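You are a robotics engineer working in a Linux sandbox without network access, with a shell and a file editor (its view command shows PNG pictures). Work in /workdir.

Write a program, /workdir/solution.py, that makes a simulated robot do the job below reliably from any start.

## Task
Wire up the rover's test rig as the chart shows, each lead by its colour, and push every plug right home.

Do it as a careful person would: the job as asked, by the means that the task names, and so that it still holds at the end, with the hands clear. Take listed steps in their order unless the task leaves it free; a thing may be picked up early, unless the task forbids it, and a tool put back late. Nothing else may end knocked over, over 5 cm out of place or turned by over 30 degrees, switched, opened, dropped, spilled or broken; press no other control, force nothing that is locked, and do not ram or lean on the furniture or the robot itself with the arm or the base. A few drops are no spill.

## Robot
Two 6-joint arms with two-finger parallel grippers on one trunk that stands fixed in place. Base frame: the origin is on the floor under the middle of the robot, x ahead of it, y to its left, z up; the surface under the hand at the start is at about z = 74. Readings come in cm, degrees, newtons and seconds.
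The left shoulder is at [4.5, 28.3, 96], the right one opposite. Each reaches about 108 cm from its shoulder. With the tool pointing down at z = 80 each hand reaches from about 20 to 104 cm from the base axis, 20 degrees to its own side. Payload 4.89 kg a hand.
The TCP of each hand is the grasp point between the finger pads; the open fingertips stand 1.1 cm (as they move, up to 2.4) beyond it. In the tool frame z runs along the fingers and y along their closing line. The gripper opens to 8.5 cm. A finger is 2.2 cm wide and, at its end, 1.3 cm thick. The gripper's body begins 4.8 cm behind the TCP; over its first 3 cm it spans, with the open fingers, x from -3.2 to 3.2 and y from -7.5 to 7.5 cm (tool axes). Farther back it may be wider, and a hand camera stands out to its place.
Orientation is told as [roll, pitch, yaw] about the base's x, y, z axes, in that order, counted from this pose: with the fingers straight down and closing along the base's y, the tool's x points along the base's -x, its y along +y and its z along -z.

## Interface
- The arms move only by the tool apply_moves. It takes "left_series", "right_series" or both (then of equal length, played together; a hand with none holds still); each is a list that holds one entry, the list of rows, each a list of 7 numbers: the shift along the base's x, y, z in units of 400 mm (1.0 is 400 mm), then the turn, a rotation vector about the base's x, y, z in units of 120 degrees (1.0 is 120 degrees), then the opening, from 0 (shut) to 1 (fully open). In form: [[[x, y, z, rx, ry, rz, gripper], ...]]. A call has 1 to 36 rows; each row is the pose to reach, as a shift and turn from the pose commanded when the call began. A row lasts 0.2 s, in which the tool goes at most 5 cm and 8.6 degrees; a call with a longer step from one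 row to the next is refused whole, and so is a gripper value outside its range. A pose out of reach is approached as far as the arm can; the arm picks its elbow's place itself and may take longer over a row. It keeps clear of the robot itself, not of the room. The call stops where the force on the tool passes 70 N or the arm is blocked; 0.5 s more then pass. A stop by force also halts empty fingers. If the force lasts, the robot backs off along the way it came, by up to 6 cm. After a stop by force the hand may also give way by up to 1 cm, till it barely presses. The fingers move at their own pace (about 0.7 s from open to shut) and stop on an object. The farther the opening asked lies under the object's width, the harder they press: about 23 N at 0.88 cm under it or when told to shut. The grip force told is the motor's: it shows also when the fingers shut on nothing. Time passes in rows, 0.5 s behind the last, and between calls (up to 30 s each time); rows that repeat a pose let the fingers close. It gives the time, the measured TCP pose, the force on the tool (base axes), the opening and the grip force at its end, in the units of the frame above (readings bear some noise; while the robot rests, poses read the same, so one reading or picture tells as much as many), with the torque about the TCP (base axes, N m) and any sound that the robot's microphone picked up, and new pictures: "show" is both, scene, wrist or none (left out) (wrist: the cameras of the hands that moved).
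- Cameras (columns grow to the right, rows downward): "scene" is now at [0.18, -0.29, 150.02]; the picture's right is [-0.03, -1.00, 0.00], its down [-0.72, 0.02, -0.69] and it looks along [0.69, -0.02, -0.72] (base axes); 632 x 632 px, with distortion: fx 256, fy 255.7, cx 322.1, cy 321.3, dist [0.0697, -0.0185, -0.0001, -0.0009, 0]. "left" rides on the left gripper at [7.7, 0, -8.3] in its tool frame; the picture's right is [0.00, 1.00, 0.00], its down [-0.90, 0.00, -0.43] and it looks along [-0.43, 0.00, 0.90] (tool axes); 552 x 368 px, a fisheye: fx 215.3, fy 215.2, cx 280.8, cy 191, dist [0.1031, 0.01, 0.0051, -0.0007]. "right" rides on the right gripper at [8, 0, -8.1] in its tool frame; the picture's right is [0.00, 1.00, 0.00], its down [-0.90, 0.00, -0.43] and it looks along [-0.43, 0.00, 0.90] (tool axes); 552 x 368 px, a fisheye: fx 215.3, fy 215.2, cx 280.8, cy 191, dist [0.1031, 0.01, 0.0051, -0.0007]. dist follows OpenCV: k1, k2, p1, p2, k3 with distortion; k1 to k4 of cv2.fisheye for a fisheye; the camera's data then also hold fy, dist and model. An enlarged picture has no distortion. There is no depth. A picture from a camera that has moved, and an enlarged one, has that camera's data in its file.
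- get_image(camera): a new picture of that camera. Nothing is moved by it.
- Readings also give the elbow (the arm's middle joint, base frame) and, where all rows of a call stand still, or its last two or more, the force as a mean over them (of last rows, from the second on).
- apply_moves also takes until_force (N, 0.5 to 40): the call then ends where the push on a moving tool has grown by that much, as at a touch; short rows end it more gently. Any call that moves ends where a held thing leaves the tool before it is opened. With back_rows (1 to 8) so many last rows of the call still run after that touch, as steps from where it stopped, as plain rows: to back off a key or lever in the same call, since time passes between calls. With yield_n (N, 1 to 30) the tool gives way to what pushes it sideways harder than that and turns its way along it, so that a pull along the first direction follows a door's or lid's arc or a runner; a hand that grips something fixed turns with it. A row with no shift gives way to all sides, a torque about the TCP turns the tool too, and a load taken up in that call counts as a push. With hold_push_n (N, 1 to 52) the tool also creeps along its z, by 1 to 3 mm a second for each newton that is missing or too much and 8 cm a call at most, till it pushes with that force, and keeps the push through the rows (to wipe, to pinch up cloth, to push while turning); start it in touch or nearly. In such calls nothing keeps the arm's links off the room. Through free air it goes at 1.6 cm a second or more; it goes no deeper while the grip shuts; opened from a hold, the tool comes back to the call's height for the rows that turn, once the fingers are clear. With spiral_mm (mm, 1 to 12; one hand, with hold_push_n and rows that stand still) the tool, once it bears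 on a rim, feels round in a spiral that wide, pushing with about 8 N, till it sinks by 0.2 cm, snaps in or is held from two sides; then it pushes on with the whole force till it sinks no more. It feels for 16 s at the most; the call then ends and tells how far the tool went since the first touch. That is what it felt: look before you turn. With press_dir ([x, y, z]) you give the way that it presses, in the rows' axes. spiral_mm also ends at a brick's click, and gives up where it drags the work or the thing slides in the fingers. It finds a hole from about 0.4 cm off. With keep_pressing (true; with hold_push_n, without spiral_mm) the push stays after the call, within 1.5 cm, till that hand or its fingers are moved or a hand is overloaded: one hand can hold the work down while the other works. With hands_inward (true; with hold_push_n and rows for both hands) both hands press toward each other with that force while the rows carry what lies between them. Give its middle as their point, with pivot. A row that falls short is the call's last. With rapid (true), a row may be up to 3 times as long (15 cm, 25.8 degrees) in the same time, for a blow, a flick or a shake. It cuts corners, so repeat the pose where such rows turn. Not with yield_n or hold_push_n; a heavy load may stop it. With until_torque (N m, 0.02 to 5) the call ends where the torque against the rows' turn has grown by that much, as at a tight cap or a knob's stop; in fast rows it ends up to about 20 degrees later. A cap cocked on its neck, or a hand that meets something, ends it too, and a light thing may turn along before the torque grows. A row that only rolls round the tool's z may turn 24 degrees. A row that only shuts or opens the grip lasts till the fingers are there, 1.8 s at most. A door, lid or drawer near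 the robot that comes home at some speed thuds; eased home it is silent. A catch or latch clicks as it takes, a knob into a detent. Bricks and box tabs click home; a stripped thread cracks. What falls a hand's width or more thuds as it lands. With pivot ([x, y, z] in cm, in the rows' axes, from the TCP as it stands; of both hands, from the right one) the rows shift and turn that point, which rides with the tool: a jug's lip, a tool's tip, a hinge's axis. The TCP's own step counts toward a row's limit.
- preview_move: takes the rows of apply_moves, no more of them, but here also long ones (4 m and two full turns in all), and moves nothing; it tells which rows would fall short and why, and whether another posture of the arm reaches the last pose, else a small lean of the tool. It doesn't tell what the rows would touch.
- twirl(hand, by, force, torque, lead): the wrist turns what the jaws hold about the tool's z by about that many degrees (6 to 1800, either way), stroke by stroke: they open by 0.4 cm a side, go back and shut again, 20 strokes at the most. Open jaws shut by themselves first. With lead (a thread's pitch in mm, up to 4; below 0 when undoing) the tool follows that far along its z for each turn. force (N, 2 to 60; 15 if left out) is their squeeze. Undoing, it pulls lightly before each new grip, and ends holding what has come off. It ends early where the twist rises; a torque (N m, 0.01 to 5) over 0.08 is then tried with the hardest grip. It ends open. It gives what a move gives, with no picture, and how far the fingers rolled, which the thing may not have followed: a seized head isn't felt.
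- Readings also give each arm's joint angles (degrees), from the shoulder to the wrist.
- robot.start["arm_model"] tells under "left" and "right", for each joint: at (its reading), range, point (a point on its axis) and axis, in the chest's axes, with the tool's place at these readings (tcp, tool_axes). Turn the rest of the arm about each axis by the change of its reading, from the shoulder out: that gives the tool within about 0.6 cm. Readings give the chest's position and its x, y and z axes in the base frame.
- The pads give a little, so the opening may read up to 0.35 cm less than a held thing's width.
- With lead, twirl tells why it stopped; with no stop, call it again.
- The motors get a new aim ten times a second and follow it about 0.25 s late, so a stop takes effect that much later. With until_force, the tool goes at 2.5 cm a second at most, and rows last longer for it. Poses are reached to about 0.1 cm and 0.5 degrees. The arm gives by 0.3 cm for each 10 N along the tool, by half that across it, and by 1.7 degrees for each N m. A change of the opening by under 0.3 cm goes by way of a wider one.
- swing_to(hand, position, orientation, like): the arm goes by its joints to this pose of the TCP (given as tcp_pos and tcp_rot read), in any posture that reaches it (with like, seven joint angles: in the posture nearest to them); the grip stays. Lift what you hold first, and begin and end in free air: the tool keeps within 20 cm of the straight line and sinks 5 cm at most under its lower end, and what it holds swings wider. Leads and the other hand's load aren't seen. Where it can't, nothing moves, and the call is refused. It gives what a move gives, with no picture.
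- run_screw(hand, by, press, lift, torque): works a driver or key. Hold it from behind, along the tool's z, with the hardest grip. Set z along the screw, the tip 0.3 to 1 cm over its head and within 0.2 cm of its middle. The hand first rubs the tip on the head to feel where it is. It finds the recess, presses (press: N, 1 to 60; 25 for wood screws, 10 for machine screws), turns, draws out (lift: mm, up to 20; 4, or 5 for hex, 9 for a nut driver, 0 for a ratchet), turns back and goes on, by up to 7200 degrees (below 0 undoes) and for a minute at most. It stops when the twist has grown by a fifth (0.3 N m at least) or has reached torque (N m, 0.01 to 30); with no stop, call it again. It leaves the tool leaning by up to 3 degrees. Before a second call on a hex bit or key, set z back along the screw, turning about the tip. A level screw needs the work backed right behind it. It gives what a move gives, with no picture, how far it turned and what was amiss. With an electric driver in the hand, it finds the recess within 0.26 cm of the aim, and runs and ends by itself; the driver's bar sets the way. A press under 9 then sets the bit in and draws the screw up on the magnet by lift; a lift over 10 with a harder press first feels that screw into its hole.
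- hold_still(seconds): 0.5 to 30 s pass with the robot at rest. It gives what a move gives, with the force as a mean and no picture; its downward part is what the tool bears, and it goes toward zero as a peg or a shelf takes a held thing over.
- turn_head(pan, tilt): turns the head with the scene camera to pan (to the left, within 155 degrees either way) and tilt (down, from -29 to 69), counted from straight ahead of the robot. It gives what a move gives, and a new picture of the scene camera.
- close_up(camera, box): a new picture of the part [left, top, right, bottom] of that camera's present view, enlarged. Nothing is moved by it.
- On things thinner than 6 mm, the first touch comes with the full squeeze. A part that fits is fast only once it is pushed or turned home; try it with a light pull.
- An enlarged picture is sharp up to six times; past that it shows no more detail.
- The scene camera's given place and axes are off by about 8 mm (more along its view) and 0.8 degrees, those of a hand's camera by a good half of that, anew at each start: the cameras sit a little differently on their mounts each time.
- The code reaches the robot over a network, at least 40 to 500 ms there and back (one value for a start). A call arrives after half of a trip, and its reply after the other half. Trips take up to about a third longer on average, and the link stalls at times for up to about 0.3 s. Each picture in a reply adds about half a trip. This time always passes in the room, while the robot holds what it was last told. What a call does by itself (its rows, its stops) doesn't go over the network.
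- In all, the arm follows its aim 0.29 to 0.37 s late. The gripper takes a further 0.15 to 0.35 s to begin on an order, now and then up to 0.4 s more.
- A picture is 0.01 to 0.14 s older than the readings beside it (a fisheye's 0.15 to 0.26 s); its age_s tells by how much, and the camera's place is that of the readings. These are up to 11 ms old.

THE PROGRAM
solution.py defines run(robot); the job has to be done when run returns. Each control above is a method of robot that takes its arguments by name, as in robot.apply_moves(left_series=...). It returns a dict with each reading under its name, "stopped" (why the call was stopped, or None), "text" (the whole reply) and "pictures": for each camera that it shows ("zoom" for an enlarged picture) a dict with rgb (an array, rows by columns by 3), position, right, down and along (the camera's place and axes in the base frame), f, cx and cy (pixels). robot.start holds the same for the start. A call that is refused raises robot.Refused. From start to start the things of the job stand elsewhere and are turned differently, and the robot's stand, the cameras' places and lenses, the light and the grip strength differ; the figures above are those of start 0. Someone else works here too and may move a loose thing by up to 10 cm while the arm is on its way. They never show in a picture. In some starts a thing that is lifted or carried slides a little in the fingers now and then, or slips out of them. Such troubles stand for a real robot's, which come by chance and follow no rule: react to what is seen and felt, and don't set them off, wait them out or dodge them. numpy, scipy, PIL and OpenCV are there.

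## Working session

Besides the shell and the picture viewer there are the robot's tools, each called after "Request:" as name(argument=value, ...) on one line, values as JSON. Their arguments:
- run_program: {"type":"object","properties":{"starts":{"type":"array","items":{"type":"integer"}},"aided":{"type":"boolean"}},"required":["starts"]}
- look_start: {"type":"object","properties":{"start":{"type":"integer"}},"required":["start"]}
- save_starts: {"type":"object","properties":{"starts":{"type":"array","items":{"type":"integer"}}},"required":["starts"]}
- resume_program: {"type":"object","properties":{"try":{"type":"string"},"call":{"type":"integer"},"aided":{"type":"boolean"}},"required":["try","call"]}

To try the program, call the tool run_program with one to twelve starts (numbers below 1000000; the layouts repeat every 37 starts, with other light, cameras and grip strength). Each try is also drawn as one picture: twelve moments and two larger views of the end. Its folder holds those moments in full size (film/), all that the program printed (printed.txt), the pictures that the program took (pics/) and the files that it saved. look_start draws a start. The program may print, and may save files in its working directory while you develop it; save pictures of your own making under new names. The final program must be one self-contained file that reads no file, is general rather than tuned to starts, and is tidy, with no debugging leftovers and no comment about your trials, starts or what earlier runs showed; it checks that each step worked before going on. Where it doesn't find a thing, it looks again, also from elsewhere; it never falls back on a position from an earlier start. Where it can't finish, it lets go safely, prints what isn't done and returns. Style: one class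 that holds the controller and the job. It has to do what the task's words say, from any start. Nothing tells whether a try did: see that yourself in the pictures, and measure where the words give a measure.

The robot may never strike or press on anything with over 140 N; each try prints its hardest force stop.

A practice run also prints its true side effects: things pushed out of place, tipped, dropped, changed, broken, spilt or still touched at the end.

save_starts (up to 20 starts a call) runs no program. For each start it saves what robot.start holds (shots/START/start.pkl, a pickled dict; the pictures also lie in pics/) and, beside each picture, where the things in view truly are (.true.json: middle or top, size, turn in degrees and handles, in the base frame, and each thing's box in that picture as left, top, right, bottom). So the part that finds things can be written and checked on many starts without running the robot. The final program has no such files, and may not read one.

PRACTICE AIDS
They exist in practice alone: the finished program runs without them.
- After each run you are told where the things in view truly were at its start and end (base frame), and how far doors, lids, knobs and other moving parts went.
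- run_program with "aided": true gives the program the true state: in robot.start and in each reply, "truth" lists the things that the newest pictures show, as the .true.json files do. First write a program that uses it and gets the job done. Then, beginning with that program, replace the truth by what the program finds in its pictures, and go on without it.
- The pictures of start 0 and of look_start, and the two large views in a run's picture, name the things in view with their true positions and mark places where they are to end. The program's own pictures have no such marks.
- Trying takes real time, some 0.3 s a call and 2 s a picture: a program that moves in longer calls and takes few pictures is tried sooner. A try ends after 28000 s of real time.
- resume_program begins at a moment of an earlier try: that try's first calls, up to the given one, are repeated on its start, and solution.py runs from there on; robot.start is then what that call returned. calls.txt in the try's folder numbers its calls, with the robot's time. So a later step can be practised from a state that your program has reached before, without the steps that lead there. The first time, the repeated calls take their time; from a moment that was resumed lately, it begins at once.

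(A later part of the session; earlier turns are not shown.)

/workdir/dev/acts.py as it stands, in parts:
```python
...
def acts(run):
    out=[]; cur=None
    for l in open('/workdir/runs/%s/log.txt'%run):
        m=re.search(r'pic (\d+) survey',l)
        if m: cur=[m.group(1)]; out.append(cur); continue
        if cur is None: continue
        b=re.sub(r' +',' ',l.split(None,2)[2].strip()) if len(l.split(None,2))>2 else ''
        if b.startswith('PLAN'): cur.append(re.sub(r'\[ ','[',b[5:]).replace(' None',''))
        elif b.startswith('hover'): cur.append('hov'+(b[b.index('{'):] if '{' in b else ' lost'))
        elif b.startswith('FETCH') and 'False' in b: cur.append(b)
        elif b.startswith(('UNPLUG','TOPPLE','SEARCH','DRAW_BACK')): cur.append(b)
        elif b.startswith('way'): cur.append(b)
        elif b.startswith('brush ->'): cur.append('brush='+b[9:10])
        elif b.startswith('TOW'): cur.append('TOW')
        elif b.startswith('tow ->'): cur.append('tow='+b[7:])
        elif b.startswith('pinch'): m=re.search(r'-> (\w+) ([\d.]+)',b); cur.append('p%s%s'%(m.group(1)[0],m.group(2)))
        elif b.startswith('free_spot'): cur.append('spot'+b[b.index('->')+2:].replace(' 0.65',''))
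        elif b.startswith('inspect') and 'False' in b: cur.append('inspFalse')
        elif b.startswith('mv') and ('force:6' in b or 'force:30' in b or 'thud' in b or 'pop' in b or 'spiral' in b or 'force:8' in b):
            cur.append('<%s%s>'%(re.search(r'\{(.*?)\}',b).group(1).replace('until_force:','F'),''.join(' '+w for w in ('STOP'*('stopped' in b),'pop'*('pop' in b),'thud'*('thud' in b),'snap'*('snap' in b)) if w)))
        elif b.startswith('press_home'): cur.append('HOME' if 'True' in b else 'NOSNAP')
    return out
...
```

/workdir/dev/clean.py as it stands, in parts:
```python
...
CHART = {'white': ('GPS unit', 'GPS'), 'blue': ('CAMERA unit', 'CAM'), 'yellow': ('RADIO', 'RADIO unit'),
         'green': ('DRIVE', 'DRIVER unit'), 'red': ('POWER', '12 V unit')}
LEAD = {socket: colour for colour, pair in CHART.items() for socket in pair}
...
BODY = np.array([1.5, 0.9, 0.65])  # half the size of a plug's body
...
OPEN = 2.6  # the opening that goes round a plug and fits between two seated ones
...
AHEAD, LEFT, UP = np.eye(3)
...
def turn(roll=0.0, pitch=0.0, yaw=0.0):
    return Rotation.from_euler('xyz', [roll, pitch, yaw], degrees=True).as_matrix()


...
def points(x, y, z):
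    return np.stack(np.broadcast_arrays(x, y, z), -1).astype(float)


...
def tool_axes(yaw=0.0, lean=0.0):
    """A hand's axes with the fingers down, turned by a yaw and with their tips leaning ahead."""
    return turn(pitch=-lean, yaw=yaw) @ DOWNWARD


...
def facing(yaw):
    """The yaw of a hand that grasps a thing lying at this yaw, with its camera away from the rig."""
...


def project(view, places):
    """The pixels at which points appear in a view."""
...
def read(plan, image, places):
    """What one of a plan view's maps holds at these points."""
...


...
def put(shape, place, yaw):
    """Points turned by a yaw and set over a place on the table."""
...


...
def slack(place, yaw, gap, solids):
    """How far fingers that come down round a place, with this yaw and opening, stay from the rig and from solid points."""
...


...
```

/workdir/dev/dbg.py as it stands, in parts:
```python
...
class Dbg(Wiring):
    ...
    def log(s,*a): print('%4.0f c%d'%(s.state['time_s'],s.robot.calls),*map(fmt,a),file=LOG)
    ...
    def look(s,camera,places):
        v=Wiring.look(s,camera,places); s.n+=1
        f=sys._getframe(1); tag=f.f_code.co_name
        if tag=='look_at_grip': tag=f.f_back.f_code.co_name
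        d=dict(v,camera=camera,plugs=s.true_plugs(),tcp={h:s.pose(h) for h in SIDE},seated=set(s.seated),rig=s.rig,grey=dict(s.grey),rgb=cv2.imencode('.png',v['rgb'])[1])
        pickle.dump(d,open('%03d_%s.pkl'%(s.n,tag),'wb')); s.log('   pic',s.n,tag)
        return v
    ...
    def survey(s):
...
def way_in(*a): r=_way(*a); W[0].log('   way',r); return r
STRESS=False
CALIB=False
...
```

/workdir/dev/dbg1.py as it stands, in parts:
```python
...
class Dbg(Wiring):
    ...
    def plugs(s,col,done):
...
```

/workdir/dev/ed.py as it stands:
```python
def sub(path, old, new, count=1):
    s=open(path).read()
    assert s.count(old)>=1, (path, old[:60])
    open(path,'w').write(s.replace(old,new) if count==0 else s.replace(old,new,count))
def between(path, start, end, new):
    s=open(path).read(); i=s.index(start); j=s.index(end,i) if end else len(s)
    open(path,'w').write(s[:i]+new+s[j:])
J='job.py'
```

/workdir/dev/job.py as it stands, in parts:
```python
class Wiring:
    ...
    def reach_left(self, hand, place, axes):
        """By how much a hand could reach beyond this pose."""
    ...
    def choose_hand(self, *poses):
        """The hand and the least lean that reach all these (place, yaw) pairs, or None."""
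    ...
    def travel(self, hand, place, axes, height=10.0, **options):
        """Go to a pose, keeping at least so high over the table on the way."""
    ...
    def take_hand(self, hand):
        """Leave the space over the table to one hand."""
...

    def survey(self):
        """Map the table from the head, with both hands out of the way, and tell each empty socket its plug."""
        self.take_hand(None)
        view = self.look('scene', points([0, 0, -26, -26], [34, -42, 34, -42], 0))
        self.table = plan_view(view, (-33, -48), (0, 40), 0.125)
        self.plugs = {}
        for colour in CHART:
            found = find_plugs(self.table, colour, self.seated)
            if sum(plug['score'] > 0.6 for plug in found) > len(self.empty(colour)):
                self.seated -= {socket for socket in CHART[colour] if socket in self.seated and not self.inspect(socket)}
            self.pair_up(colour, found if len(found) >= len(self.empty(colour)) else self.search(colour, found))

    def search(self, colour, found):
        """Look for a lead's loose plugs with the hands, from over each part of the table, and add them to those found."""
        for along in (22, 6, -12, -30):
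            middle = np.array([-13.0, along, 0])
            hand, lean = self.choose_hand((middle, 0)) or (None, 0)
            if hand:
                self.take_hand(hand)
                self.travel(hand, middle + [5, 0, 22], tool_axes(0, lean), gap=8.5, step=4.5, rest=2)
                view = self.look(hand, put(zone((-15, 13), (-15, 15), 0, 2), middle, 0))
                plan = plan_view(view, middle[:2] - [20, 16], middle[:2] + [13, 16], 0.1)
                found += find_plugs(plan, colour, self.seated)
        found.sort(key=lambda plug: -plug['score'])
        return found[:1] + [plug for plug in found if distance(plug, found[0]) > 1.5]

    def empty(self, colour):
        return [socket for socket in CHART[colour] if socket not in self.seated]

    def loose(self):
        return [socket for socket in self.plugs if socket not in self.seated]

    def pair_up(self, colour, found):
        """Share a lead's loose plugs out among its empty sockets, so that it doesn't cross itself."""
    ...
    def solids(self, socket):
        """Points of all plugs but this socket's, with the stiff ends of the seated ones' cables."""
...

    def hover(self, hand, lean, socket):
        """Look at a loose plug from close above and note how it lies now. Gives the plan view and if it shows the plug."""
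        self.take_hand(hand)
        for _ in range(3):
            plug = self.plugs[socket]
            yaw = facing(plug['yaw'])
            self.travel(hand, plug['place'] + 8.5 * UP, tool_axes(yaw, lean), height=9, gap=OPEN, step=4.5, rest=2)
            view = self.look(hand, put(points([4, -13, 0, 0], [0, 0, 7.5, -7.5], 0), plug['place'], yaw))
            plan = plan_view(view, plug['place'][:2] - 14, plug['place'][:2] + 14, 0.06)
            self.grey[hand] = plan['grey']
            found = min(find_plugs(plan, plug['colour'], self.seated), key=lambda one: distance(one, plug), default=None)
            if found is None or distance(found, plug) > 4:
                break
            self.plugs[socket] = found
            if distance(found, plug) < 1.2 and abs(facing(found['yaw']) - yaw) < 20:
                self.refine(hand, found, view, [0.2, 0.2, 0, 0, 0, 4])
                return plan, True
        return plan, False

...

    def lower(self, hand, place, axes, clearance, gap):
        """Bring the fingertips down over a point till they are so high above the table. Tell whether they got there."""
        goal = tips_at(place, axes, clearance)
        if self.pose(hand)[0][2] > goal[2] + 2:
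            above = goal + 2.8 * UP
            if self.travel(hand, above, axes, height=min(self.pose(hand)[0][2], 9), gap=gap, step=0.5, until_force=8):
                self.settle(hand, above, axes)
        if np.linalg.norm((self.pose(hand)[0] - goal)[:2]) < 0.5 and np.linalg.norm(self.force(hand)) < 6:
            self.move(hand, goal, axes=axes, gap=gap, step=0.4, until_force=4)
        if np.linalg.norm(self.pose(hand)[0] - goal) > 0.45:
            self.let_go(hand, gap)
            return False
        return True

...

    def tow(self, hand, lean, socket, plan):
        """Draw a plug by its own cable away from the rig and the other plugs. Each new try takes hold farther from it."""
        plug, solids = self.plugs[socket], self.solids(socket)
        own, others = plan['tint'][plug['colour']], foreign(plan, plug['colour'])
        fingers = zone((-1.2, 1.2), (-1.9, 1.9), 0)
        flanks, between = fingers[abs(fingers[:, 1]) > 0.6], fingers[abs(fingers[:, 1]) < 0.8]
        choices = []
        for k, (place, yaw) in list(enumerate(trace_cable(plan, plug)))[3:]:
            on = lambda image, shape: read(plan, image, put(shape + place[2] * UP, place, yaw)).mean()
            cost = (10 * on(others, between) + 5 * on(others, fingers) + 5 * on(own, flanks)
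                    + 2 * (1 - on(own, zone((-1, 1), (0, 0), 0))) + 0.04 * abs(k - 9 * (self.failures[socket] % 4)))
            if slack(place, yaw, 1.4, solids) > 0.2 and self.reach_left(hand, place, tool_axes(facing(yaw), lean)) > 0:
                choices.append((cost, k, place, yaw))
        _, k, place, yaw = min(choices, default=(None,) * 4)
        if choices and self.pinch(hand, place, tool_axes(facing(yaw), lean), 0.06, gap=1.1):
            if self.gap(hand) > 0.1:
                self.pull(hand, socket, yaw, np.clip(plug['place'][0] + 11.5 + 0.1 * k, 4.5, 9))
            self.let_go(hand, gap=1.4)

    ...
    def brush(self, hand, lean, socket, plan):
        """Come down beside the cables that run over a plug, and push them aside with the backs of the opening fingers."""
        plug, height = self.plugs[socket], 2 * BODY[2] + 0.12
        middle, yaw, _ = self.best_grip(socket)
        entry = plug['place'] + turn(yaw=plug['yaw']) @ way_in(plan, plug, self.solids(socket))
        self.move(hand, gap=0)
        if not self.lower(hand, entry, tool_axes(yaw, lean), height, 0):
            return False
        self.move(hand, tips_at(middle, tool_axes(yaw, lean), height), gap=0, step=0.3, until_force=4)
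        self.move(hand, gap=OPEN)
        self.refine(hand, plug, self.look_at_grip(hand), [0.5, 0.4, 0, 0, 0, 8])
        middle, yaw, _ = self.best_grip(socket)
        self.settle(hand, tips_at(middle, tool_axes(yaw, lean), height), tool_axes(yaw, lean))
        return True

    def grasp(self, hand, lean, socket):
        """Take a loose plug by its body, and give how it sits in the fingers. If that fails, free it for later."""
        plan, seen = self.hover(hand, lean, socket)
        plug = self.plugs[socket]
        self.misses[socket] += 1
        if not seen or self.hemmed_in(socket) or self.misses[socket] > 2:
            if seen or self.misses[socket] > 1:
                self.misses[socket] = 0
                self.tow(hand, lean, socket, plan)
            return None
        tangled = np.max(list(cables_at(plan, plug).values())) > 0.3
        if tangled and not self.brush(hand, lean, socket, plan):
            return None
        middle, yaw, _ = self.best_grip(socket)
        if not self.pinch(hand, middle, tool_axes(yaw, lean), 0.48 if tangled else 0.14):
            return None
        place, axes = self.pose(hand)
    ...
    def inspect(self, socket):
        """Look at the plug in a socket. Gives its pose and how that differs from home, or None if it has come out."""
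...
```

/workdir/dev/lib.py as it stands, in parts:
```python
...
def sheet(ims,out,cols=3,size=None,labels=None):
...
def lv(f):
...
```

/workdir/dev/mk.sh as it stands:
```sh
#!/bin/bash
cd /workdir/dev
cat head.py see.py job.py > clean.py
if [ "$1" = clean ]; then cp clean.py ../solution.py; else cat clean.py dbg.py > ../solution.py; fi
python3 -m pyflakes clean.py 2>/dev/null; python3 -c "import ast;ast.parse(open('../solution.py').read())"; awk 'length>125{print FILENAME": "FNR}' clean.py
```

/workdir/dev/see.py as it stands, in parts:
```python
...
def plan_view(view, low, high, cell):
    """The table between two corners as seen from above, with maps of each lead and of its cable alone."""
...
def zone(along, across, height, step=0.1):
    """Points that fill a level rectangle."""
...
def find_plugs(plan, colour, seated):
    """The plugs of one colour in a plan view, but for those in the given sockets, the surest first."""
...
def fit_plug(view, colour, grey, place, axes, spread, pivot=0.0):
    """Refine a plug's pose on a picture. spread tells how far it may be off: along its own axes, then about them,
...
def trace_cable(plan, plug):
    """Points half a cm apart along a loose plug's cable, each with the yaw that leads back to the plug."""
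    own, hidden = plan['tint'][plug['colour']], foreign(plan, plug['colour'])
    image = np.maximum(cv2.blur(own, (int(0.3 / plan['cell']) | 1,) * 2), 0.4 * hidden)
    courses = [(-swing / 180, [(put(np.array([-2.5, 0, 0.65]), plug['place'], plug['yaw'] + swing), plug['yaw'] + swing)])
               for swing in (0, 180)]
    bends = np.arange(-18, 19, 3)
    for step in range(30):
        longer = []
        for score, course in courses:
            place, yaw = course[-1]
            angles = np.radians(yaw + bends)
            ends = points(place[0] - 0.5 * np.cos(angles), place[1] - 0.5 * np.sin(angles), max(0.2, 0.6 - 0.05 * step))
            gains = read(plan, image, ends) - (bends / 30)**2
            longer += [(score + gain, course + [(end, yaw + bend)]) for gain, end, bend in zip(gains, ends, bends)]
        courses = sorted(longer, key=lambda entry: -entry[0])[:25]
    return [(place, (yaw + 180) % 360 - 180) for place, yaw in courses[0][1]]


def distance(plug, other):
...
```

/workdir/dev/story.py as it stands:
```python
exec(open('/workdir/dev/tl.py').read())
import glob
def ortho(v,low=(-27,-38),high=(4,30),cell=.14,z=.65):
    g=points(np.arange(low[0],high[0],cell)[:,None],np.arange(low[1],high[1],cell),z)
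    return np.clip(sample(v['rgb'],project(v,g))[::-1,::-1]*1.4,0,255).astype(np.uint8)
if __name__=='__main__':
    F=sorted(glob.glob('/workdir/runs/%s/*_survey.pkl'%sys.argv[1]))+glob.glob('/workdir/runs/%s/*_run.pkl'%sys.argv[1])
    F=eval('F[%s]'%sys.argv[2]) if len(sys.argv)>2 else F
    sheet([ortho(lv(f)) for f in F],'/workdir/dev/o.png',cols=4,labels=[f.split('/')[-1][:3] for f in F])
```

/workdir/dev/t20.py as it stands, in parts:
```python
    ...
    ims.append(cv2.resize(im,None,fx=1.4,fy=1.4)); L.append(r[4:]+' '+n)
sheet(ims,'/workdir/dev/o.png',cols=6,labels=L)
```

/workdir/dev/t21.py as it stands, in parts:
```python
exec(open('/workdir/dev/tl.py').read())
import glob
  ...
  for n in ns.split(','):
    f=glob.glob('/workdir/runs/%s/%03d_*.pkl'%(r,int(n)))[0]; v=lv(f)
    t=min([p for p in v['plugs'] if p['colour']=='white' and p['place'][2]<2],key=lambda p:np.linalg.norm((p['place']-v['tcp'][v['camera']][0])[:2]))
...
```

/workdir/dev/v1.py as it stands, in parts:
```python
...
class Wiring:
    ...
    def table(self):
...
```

```bash
cd /workdir; grep -B22 -A12 "heard: pop" runs/019_start*/log.txt | cut -c1-250 | sed 's/runs.019_//; s/log.txt//'; cd dev; python3 acts.py 019_start15 | head -40
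```

```text
start15/- 568 c277      fit_plug fit0.66 [-0.05  0.01  0.    0.   -0.   -0.3 ]
start15/- 568 c277   hover right 0 y[ -4.12 -23.43] y-27 s0.69 err[ 0.03 -0.01 -0.03] tyaw-27 tilt90 {green:[1.34 0.8 ]} hem grip [-0.12  0.    0.  ] -27.30 -1.04
start15/- 568 c277 TOW right 0 RADIO unit <pic>
start15/- 582 c282      mv r {until_force:4} ([-14.56 -17.63   2.87] R[  0.3   0.1 -24.5]) F [-0.3 -0.1  0.7] gap 1.06 stopped in row 7 (right hand): the force on the tool changed by as much as was asked; the commanded pose now l
start15/- 584 c283   pinch right [-14.59 -17.62   0.2 ] R[  0.    0.  -24.3] 0.06 -> True 0.00 [-14.57 -17.62   2.88]
start15/- 593 c285   tow -> None
start15/- 593 c285   fetch -> False
start15/- 595 c287    pic 42 survey
start15/- 595 c287 survey 7 (y[ -3.75 -23.75] y-27 s0.60 r[-13.38 -25.88] y-9 s0.81 r[-14.12 -31.38] y-9 s0.80) [0.2 0.  0.1]
start15/- 595 c287 PLAN (RADIO unit) y[ -3.75 -23.75] y-27 s0.60 {risk:0.00 room:-1.10}
start15/- 598 c289    pic 43 hover
start15/- 598 c289      fit_plug fit0.65 [-0.03 -0.   -0.    0.    0.   -0.92]
start15/- 598 c289   hover right 0 y[ -3.92 -23.58] y-28 s0.69 err[ 0.03  0.04 -0.03] tyaw-28 tilt90 {green:[0.98 0.95]} hem grip [-0.12 -0.    0.  ] -27.92 -1.05
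start15/- 598 c289 TOW right 0 RADIO unit <pic>
start15/- 613 c294      mv r {until_force:4} ([-14.34 -17.66   2.87] R[ -0.1   0.2 -27.7]) F [-0.2 -0.4  0.3] gap 1.06 stopped in row 7 (right hand): the force on the tool changed by as much as was asked; the commanded pose now l
start15/- 614 c295   pinch right [-14.33 -17.65   0.2 ] R[  0.    0.  -27.9] 0.06 -> True 0.00 [-14.34 -17.66   2.87]
start15/- 623 c297   tow -> None
start15/- 623 c297   fetch -> False
start15/- 625 c299    pic 44 survey
start15/- 625 c299 survey 7 (y[ -3.5  -23.75] y-24 s0.59 r[-13.25 -25.88] y-9 s0.81 r[-14.12 -31.38] y-9 s0.80) [0.5 0.2 0.1]
start15/- 625 c299 UNPLUG DRIVER unit
start15/- 637 c306   pinch right [ -1.5 -22.5   2.9] R[0. 0. 0.] 2.40 -> True 1.79 [ -1.5  -22.54   4.73]
start15/: 641 c307      mv r {until_force:30} ([ -4.47 -22.48   4.79] R[ 0.  -0.1  0.1]) F [-0.7  1.   0.2] gap 1.79 None heard: pop
start15/- 641 c307   free_spot DRIVER unit 0 right 0 -> [ -9.   -15.     0.65]
start15/- 641 c307 LAY_DOWN right [ -9.   -15.     0.65] R[0. 0. 0.]
start15/- 651 c309      mv r {until_force:3} ([ -8.95 -14.99   2.57] R[ 0.  -0.1  0.1]) F [-0.2  1.3  1.2] gap 1.79 stopped in row 14 (right hand): the force on the tool changed by as much as was asked; the commanded pose now 
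start15/- 660 c311   lay_down -> None
start15/- 660 c311   unplug -> None
start15/- 662 c313    pic 45 survey
start15/- 662 c313 survey 6 (y[ -4.12 -23.12] y-39 s0.77 g[ -8.75 -15.  ] y0 s0.82 r[-13.25 -25.88] y-9 s0.81 r[-14.12 -31.38] y-9 s0.80) [0.2 0.1 0.2 0.1]
start15/- 662 c313 PLAN (RADIO unit) y[ -4.12 -23.12] y-39 s0.77 {risk:0.00 room:0.50}
start15/- 666 c315    pic 46 hover
start15/- 666 c315      fit_plug fit0.85 [-0.01 -0.   -0.    0.    0.   -0.17]
start15/- 666 c315   hover right 0 y[ -4.33 -23.14] y-42 s0.92 err[-0.01  0.05 -0.03] tyaw-43 tilt90 {}  grip [-0.12  0.    0.  ] -42.17 0.28
start15/- 676 c321   pinch right [ -4.42 -23.06   0.65] R[  0.    0.  -42.2] 0.14 -> True 1.82 [ -4.37 -23.07   2.56]
1 DRAW_BACK CAMERA unit hov{} grip [-0.12 0. 0. ] 5.44 2.10 TOW pT0.37 tow=None
3 (GPS unit) w[-12.62 7. ] y-21 s0.79 {risk:0.00 room:1.32} hov{} grip [-0.12 -0. 0. ] -21.00 1.26 pT1.81 HOME
7 (GPS) w[-13.88 2.38] y-48 s0.79 {risk:0.00 room:4.51} hov{} grip [-0.12 0. 0. ] -47.90 4.40 pT1.79 HOME
11 DRAW_BACK RADIO unit hov{} grip [-0.12 -0. 0. ] -9.25 2.00 TOW pT0.19 tow=None
13 (DRIVER unit) g[-9.75 -9.25] y0 s0.79 {risk:0.00 room:1.92} hov{} grip [-0.12 -0. 0. ] -0.69 1.93 pT1.79 HOME
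17 (DRIVE) g[-9.62 -3.75] y18 s0.79 {risk:0.00 room:6.64} hov{} grip [-0.12 0. 0. ] 19.45 6.86 pT1.82 HOME
21 (CAM) b[-7.38 15.25] y0 s0.85 {risk:0.53 room:1.80} hov{} grip [-0.12 -0. 0. ] -0.40 1.82 pT1.82 HOME
25 (CAMERA unit) b[-7. 22.62] y21 s0.74 {risk:0.00 room:0.55} hov{white:[1.83 0.4 ]} grip [-0.12 0. 0. ] 22.30 0.66 way [0. 1.25 0. ] brush=T pT1.80 HOME
30 DRAW_BACK RADIO unit hov{green:[2.81 0.25]} hem grip [-0.12 0. 0. ] -13.62 -1.08 TOW pT0.01 tow=None
32 DRAW_BACK RADIO unit hov{green:[2.91 0.24]} hem grip [-0.12 -0. 0. ] -18.22 -1.10 TOW pT0.00 tow=None
34 (RADIO) y[-2.75 -15.5 ] y-12 s0.78 {risk:1.49 room:0.39} hov{} grip [-0.12 0. 0. ] -11.80 0.36 pT1.82 <F8.80 STOP> HOME
38 (RADIO unit) y[-3.5 -23. ] y-27 s0.55 {risk:0.00 room:-1.08} hov{green:[2.67 0.28]} hem grip [-0.12 -0. 0. ] -26.04 -1.05 TOW pT0.26 tow=None
40 (RADIO unit) y[-3.88 -23.5 ] y-24 s0.57 {risk:0.00 room:-1.10} hov{green:[1.34 0.8 ]} hem grip [-0.12 0. 0. ] -27.30 -1.04 TOW pT0.00 tow=None
42 (RADIO unit) y[-3.75 -23.75] y-27 s0.60 {risk:0.00 room:-1.10} hov{green:[0.98 0.95]} hem grip [-0.12 -0. 0. ] -27.92 -1.05 TOW pT0.00 tow=None
44 UNPLUG DRIVER unit pT1.79 <F30 pop> spot [ -9. -15.]
45 (RADIO unit) y[-4.12 -23.12] y-39 s0.77 {risk:0.00 room:0.50} hov{} grip [-0.12 0. 0. ] -42.17 0.28 pT1.82 HOME
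49 (DRIVER unit) g[-7.88 -15.25] y-21 s0.80 {risk:0.00 room:1.14} hov{yellow:[0. 4.29]} grip [-0.12 0. 0. ] -18.02 1.36 way [ 0. -0.75 0. ] brush=T pT1.81 HOME
54 (POWER) r[-13.25 -25.88] y-9 s0.81 {risk:0.00 room:2.07} hov{} grip [-0.12 0. 0. ] -8.71 2.07 pT1.82 HOME
58 (12 V unit) r[-13.75 -31.38] y-54 s0.79 {risk:0.00 room:9.32} hov{} grip [-0.12 0. 0. ] -52.78 9.32 pT1.79 HOME
62 pT1.79 pT1.79 pT1.82 pT1.81 pT1.81 pT1.78 pT1.79 pT1.80 pT1.79 pT1.82
```

```bash
cd /workdir; python3 - <<'E'
import glob,re,numpy as np
A={}
for f in sorted(glob.glob('runs/019_start*/log.txt')):
    L=[l for l in open(f).read().split('\n')]
    ins=[re.search(r'fit([\d.]+) \[([^\]]*)\]',l) for l in L if 'inspect ->' in l]
    v=np.array([[float(m.group(1))]+list(map(float,m.group(2).split())) for m in ins if m])
    print(f[9:-8],len(ins),'before: minfit %.2f depth %.2f..%.2f'%(v[-20:-10,0].min(),v[-20:-10,1].min(),v[-20:-10,1].max()),'after: minfit %.2f depth %.2f..%.2f ang %.1f'%(v[-10:,0].min(),v[-10:,1].min(),v[-10:,1].max(),abs(v[-10:,5:]).max()), 'pinchfail',sum('pinch' in l and '-> False' in l for l in L))
E
```

```text
start0 20 before: minfit 0.68 depth -0.09..0.11 after: minfit 0.70 depth -0.06..0.12 ang 2.5 pinchfail 0
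start1 20 before: minfit 0.68 depth -0.12..0.10 after: minfit 0.67 depth -0.09..0.10 ang 2.5 pinchfail 0
start10 20 before: minfit 0.80 depth -0.12..0.16 after: minfit 0.81 depth -0.08..0.11 ang 2.8 pinchfail 0
start11 20 before: minfit 0.85 depth -0.07..0.10 after: minfit 0.84 depth -0.06..0.15 ang 1.9 pinchfail 1
start15 20 before: minfit 0.82 depth -0.14..0.10 after: minfit 0.83 depth -0.07..0.13 ang 3.4 pinchfail 0
start19 20 before: minfit 0.71 depth -0.02..0.18 after: minfit 0.71 depth -0.04..0.12 ang 2.9 pinchfail 0
start2 20 before: minfit 0.84 depth -0.15..0.11 after: minfit 0.84 depth -0.09..0.14 ang 4.5 pinchfail 0
start5 20 before: minfit 0.71 depth -0.06..0.16 after: minfit 0.73 depth -0.06..0.13 ang 2.6 pinchfail 0
start78 20 before: minfit 0.77 depth -0.03..0.10 after: minfit 0.77 depth -0.07..0.12 ang 2.6 pinchfail 0
start81 20 before: minfit 0.82 depth -0.08..0.16 after: minfit 0.83 depth -0.07..0.14 ang 3.1 pinchfail 0
start82 20 before: minfit 0.78 depth -0.11..0.09 after: minfit 0.79 depth -0.06..0.12 ang 4.4 pinchfail 0
start90 20 before: minfit 0.76 depth -0.09..0.12 after: minfit 0.79 depth -0.10..0.14 ang 2.0 pinchfail 0
```

```bash
cd /workdir; grep -h -A4 " TOW " runs/01[789]_start*/log.txt | grep "pinch" | awk '{for(i=1;i<=NF;i++) if($i=="->"){print $(i+1),$(i+2),$NF}}' | sort -k2 -n | awk '{printf "%s/%s/%s  ",substr($1,1,1),$2,$3}'; echo; cd dev; cat > t22.py <<'E'
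exec(open('/workdir/dev/tl.py').read())
import glob,re
ims=[];L=[]
for r in sys.argv[1:]:
  log=open('/workdir/runs/%s/log.txt'%r).read().split('\n'); n=None
  for i,l in enumerate(log):
    m=re.search(r'pic (\d+) hover',l)
    if m: n=int(m.group(1))
    if ' TOW ' in l:
        sock=l.split(' TOW ')[1].split(' <pic>')[0].split(' ',2)[2]; c=LEAD[sock]
        pl=[x for x in log[i:i+5] if ' pinch ' in x]
        if not pl: continue
        m=re.search(r'pinch \w+ \[([^\]]*)\] R\[([^\]]*)\] \S+ -> (\w+) (\S+) \[([^\]]*)\]',pl[0])
        p=np.array(m.group(1).split(),float); yaw=float(m.group(2).split()[2]); gap=float(m.group(4)); z=m.group(5).split()[2]
        if m.group(3)=='True' and gap>0.1: continue
        v=lv(glob.glob('/workdir/runs/%s/%03d_*.pkl'%(r,n))[0])
        im=np.clip(v['rgb']*1.3,0,255).astype(np.uint8)
        for s in (-1,1):
            q=project(v,put(np.array([[-1.1,s*.55,0],[1.1,s*.55,0],[1.1,s*1.85,0],[-1.1,s*1.85,0]])+[0,0,.2],p,yaw))
            cv2.polylines(im,[np.int32(q)],True,(255,0,255),2,cv2.LINE_AA)
        k=370/max(im.shape[:2]); ims.append(cv2.resize(im,None,fx=k,fy=k,interpolation=cv2.INTER_AREA)); L.append('%s %d %s g%.2f z%s'%(r[1:].replace('_start','s'),n,c[0],gap,z))
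sheet(ims[:20],'/workdir/dev/o.png',cols=5,labels=L[:20]); print(len(ims))
E
python3 t22.py $(cd ../runs; ls -d 019_start* 017_start* 018_start*)
```

```text
T/0.00/2.85]  T/0.00/2.87]  T/0.00/2.87]  T/0.00/2.88]  T/0.00/2.88]  T/0.00/2.88]  T/0.01/2.82]  T/0.01/2.83]  T/0.01/]  T/0.02/2.86]  T/0.04/2.83]  T/0.12/2.71]  T/0.16/2.68]  T/0.19/2.52]  T/0.20/2.54]  T/0.21/2.44]  T/0.21/2.47]  T/0.21/2.47]  T/0.21/2.49]  T/0.21/2.51]  T/0.22/2.51]  T/0.22/]  T/0.23/2.42]  T/0.23/2.44]  T/0.23/2.49]  T/0.23/2.49]  T/0.23/2.54]  T/0.24/2.46]  T/0.24/2.46]  T/0.24/2.47]  T/0.24/2.47]  T/0.24/2.49]  T/0.24/2.51]  T/0.24/2.52]  T/0.25/2.44]  T/0.25/2.45]  T/0.25/2.47]  T/0.25/2.47]  T/0.25/2.49]  T/0.26/2.47]  T/0.26/2.48]  T/0.26/2.49]  T/0.26/]  T/0.26/]  T/0.27/2.44]  T/0.27/2.44]  T/0.27/2.48]  T/0.27/2.49]  T/0.27/2.89]  T/0.28/2.46]  T/0.28/2.47]  T/0.28/2.49]  T/0.28/2.86]  T/0.29/2.42]  T/0.29/2.44]  T/0.29/2.46]  T/0.29/2.46]  T/0.29/2.48]  T/0.29/2.49]  T/0.29/2.53]  T/0.29/2.54]  T/0.30/2.45]  T/0.30/2.46]  T/0.30/2.77]  T/0.30/2.82]  T/0.30/]  T/0.31/2.49]  T/0.31/2.52]  T/0.31/2.52]  T/0.31/2.84]  T/0.31/]  T/0.32/2.46]  T/0.32/2.54]  T/0.32/2.57]  T/0.32/2.86]  T/0.32/2.86]  T/0.32/]  T/0.32/]  T/0.33/2.48]  T/0.33/2.51]  T/0.34/2.52]  T/0.34/]  T/0.35/2.51]  T/0.35/2.54]  T/0.36/2.48]  T/0.37/2.49]  T/0.39/2.45]  F/1.10/17.96]  F/1.12/17.77]  F/1.13/17.94]  F/1.14/17.99]  
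15
```

View /workdir/dev/o.png

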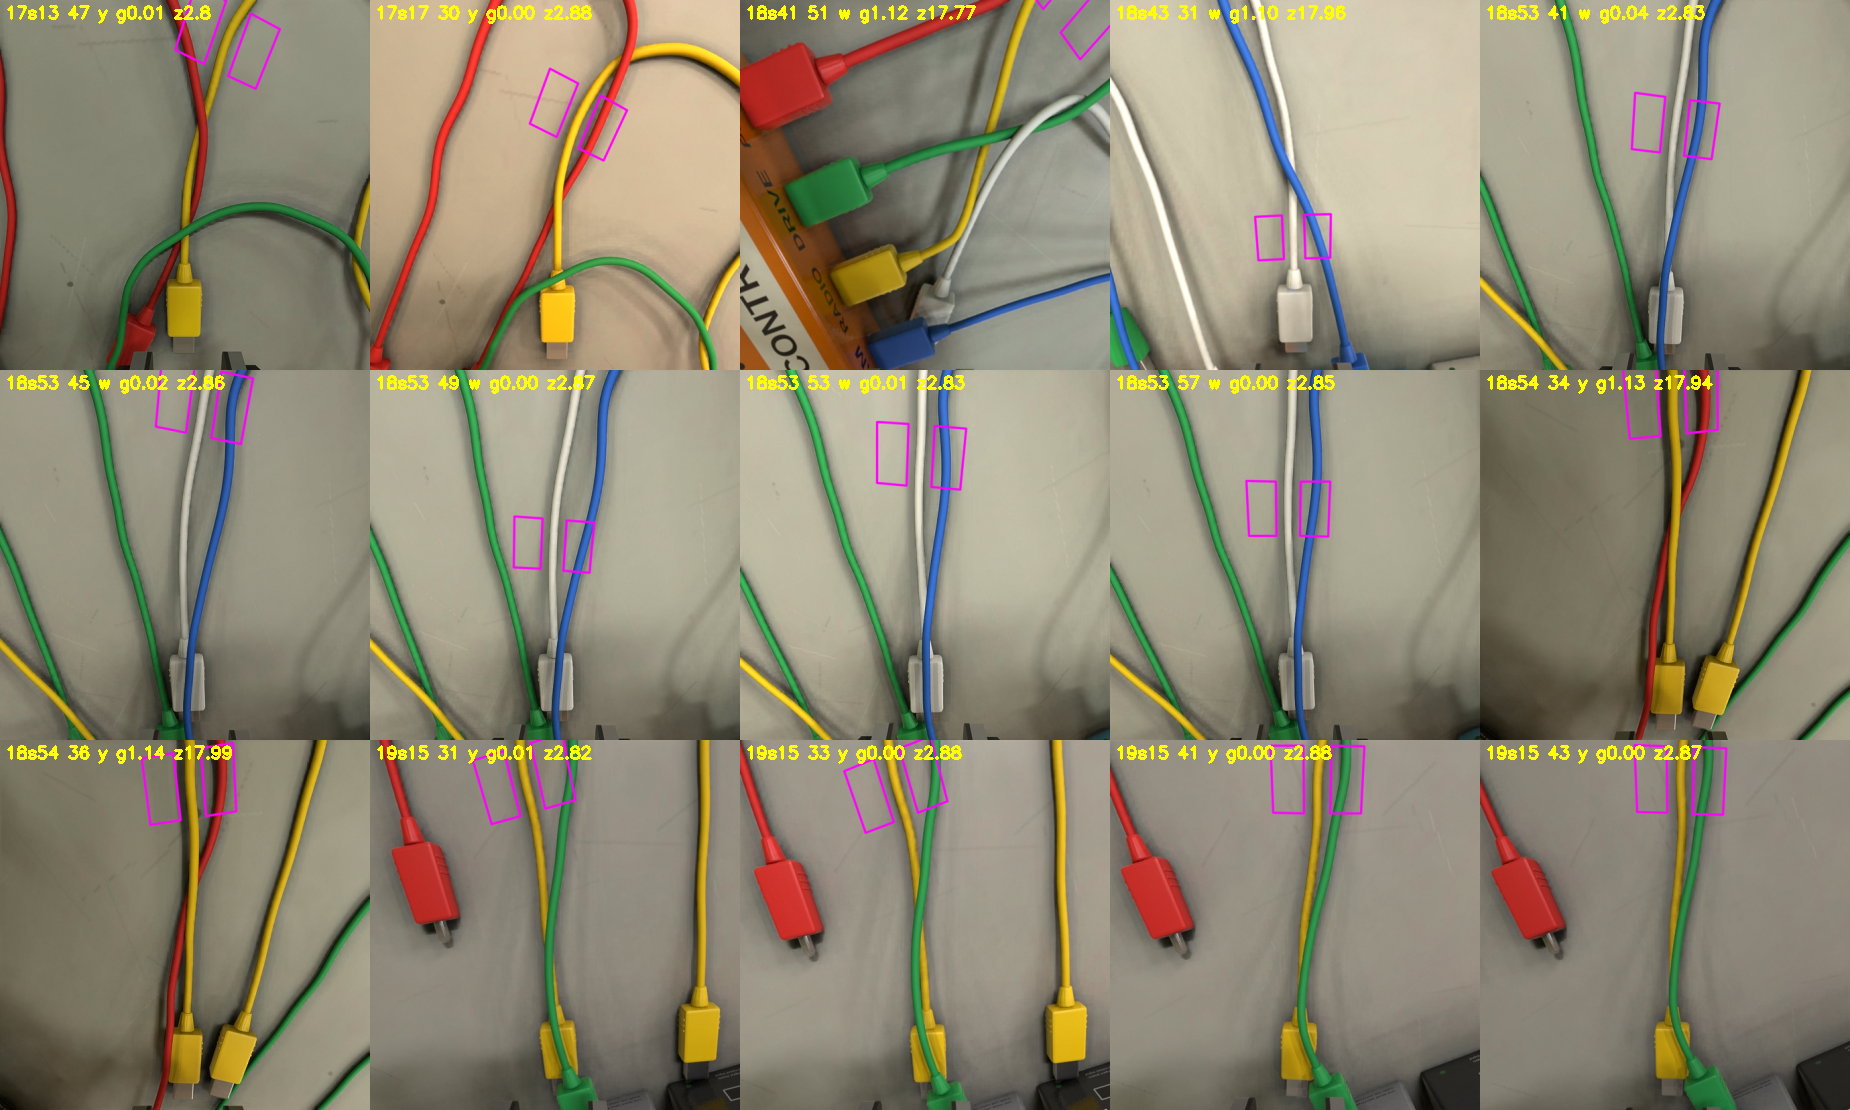

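```bash
cd /workdir/dev; python3 story.py 019_start15 3:15; grep -n -A9 "DRAW_BACK RADIO unit" ../runs/019_start15/log.txt | head -24 | cut -c1-220
```

```text
56: 188 c92 DRAW_BACK RADIO unit
57- 192 c94    pic 12 hover
58- 192 c94      fit_plug fit0.82 [ 0.01  0.    0.    0.    0.   -0.25]
59- 192 c94   hover right 0 y[ -6.64 -20.46] y-9 s0.91 err[ 0.03  0.01 -0.03] tyaw-10 tilt90 {}  grip [-0.12 -0.    0.  ] -9.25 2.00
60- 192 c94 TOW right 0 RADIO unit <pic>
61- 205 c100   pinch right [-10.58 -19.81   0.5 ] R[ 0.   0.  -9.3] 0.06 -> True 0.19 [-10.66 -19.83   2.52]
62- 205 c100 PULL right RADIO unit -9.25 5.16
63- 210 c102   pull -> None
64- 219 c104   tow -> None
65- 219 c104   draw_back -> None
--
153: 424 c212 DRAW_BACK RADIO unit
154- 428 c214    pic 31 hover
155- 428 c214      fit_plug fit0.65 [-0.06  0.01 -0.    0.    0.    1.38]
156- 428 c214   hover right 0 y[ -4.   -22.93] y-14 s0.72 err[ 0.06  0.02 -0.03] tyaw-14 tilt90 {green:[2.81 0.25]} hem grip [-0.12  0.    0.  ] -13.62 -1.08
157- 428 c214 TOW right 0 RADIO unit <pic>
158- 441 c218      mv r {until_force:4} ([-15.77 -20.32   2.79] R[ 0.2 -0.2 -4.5]) F [ 0.8 -0.6  1.7] gap 1.10 stopped in row 8 (right hand): the force on the tool changed by as much as was asked; the commanded pose now 
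159- 442 c219   pinch right [-15.7  -20.37   0.2 ] R[ 0.   0.  -4.6] 0.06 -> True 0.01 [-15.77 -20.32   2.82]
160- 451 c221   tow -> None
161- 451 c221   draw_back -> None
162- 453 c223    pic 32 survey
--
164: 453 c223 DRAW_BACK RADIO unit
165- 456 c225    pic 33 hover
```

View /workdir/dev/o.png

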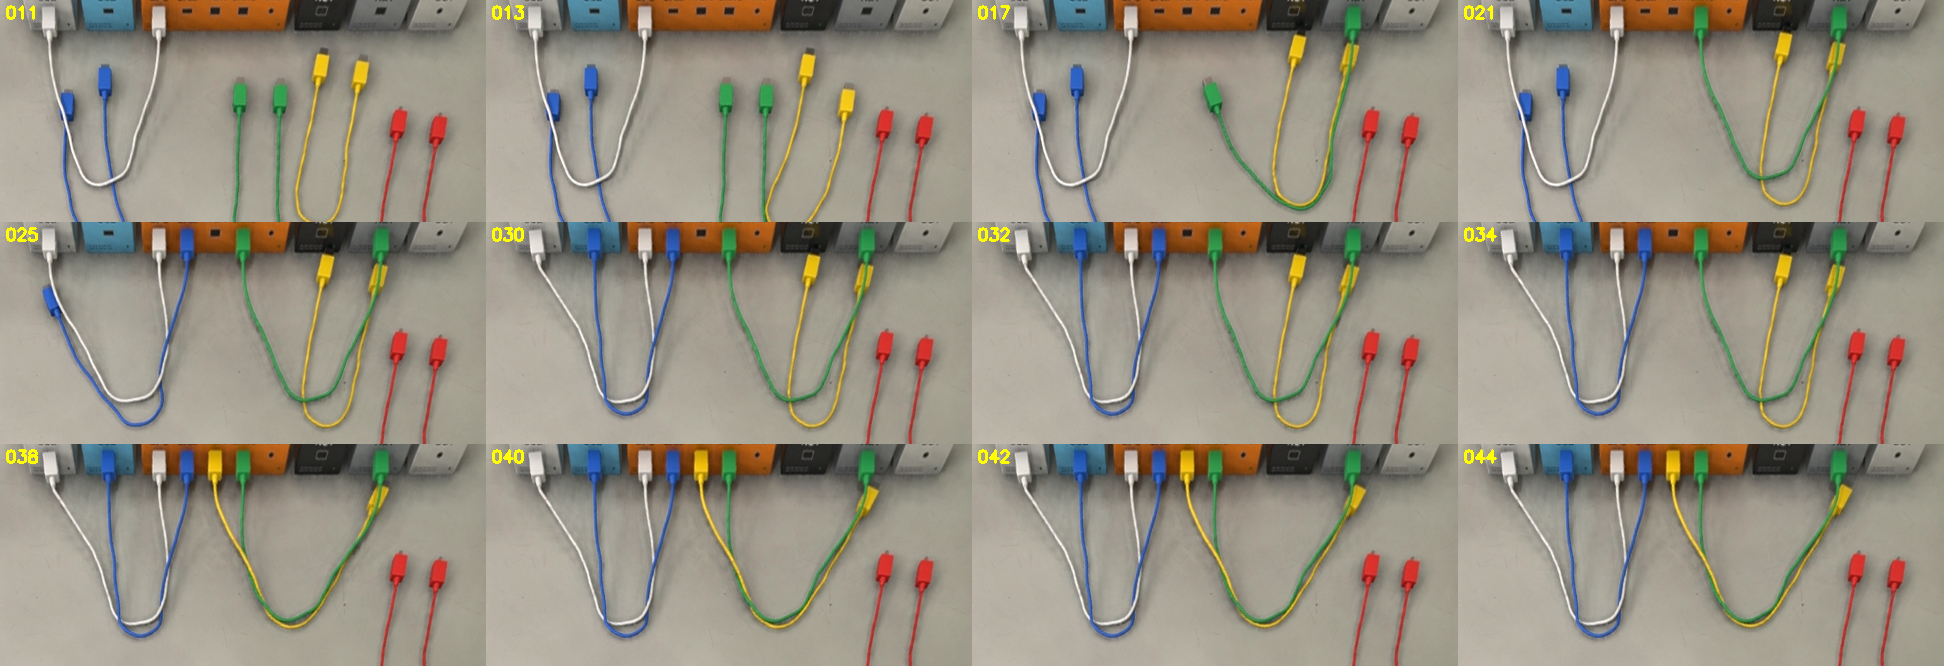

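```bash
cd /workdir/dev; for f in head see job; do cp $f.py ${f}_v6.py; done; python3 - <<'E'
exec(open('ed.py').read())
between(J,'    def hover(self, hand, lean, socket):','    def lower(self','''    def overlook(self, hand, lean, place, yaw, height):
        """A hand's view of the table at and behind a place, from so high over it, and the plan view of that."""
        self.take_hand(hand)
        self.travel(hand, place + height * UP, tool_axes(yaw, lean), height=9, gap=OPEN, step=4.5, rest=2)
        view = self.look(hand, put(height * points([0.47, -1.53, 0, 0], [0, 0, 0.88, -0.88], 0), place, yaw))
        plan = plan_view(view, place[:2] - 1.65 * height, place[:2] + 1.65 * height, 0.007 * height)
        self.grey[hand] = plan['grey']
        return view, plan

    def hover(self, hand, lean, socket):
        """Look at a loose plug from close above and note how it lies now. Gives the plan view and if it shows the plug."""
        for _ in range(3):
            plug = self.plugs[socket]
            yaw = facing(plug['yaw'])
            view, plan = self.overlook(hand, lean, plug['place'], yaw, 8.5)
            found = min(find_plugs(plan, plug['colour'], self.seated), key=lambda one: distance(one, plug), default=None)
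            if found is None or distance(found, plug) > 4:
                return plan, self.refine(hand, plug, view, [0.4, 0.4, 0, 0, 0, 6])
            self.plugs[socket] = found
            if distance(found, plug) < 1.2 and abs(facing(found['yaw']) - yaw) < 20:
                self.refine(hand, found, view, [0.2, 0.2, 0, 0, 0, 4])
                return plan, True
        return plan, False

    def refine(self, hand, plug, view, spread):
        """Measure a lying plug's place and yaw on its outline, seen from behind. Tell whether the view shows that."""
        if facing(plug['yaw']) != plug['yaw']:
            return False
        fit = fit_plug(view, plug['colour'], self.grey[hand], plug['place'], turn(yaw=plug['yaw']), spread)
        if fit['fit'] > 0.48:
            plug.update(place=fit['place'], yaw=plug['yaw'] + fit['change'][5])
        return fit['fit'] > 0.48

''')
sub(J,'def tow(self, hand, lean, socket, plan):','def tow(self, hand, lean, socket):')
sub(J,'''        plug, solids = self.plugs[socket], self.solids(socket)
        own, others''','''        plug, solids = self.plugs[socket], self.solids(socket)
        behind = put(points(-5, 0, 0), plug['place'], facing(plug['yaw']))
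        _, plan = self.overlook(hand, lean, behind, facing(plug['yaw']), 12.5)
        own, others''')
sub(J,'5 * on(others, fingers)','14 * on(others, fingers)')
sub(J,'''                self.misses[socket] = 0
                self.tow(hand, lean, socket, plan)''','''                self.misses[socket] = 0
                self.tow(hand, lean, socket)''')
sub(J,'''        if hand:
            plan, seen = self.hover(hand, lean, socket)
            if seen:
                self.tow(hand, lean, socket, plan)
''','''        if hand and self.hover(hand, lean, socket)[1]:
            self.tow(hand, lean, socket)
''')
sub(J,'2 * BODY[2] + 0.12','2 * BODY[2] + 0.17')
sub(J,'gap=0, step=0.3, until_force=4)','gap=0, step=0.15, until_force=4)')
sub('see.py','for step in range(30):','for step in range(34):')
between(J,'    def survey(self):','    def empty(self','''    def survey(self):
        """Map the table from the head, with both hands out of the way, and tell each empty socket its plug."""
        self.take_hand(None)
        view = self.look('scene', points([0, 0, -26, -26], [34, -42, 34, -42], 0))
        self.table = plan_view(view, (-33, -48), (0, 40), 0.125)
        last_seen = [dict(self.plugs[socket], score=0) for socket in self.loose() if 'score' in self.plugs[socket]]
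        self.plugs = {}
        for colour in CHART:
            found = find_plugs(self.table, colour, self.seated)
            if sum(plug['score'] > 0.6 for plug in found) > len(self.empty(colour)):
                self.seated -= {socket for socket in CHART[colour] if socket in self.seated and not self.inspect(socket)}
            if len(found) < len(self.empty(colour)):
                found += self.search(colour) + [plug for plug in last_seen if plug['colour'] == colour]
                found.sort(key=lambda plug: -plug['score'])
                found = found[:1] + [plug for plug in found if distance(plug, found[0]) > 1.5]
            self.pair_up(colour, found)

    def search(self, colour):
        """Look for a lead's loose plugs with the hands, from over each part of the table."""
        found = []
        for along in (22, 6, -12, -30):
            middle = np.array([-13.0, along, 0])
            hand, lean = self.choose_hand((middle, 0)) or (None, 0)
            if hand:
                self.take_hand(hand)
                self.travel(hand, middle + [5, 0, 22], tool_axes(0, lean), gap=8.5, step=4.5, rest=2)
                view = self.look(hand, put(zone((-15, 13), (-15, 15), 0, 2), middle, 0))
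                plan = plan_view(view, middle[:2] - [20, 16], middle[:2] + [13, 16], 0.1)
                found += find_plugs(plan, colour, self.seated)
        return found

''')
sub('dbg.py',"if tag=='look_at_grip':","if tag in('look_at_grip','overlook'):")
E
./mk.sh; grep -n "hover\|TOW" acts.py
```

```text
10:        elif b.startswith('hover'): cur.append('hov'+(b[b.index('{'):] if '{' in b else ' lost'))
15:        elif b.startswith('TOW'): cur.append('TOW')
```

```bash
cd /workdir/dev; python3 - <<'E'
exec(open('ed.py').read())
sub(J,"for socket in self.loose() if 'score' in self.plugs[socket]]","for socket in self.loose() if self.plugs[socket]['place'][2] < 1]")
sub(J,'''            if slack(place, yaw, 1.4, solids) > 0.2 and self.reach_left(hand, place, tool_axes(facing(yaw), lean)) > 0:
                choices''','''            reached = self.reach_left(hand, place, tool_axes(facing(yaw), lean)) > 0
            if reached and cost < 5 and slack(place, yaw, 1.4, solids) > 0.2:
                choices''')
sub('dbg.py','STRESS=False','STRESS=True')
E
./mk.sh; grep -n "last_seen" job.py
```

```text
199:        last_seen = [dict(self.plugs[socket], score=0) for socket in self.loose() if self.plugs[socket]['place'][2] < 1]
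206:                found += self.search(colour) + [plug for plug in last_seen if plug['colour'] == colour]
```

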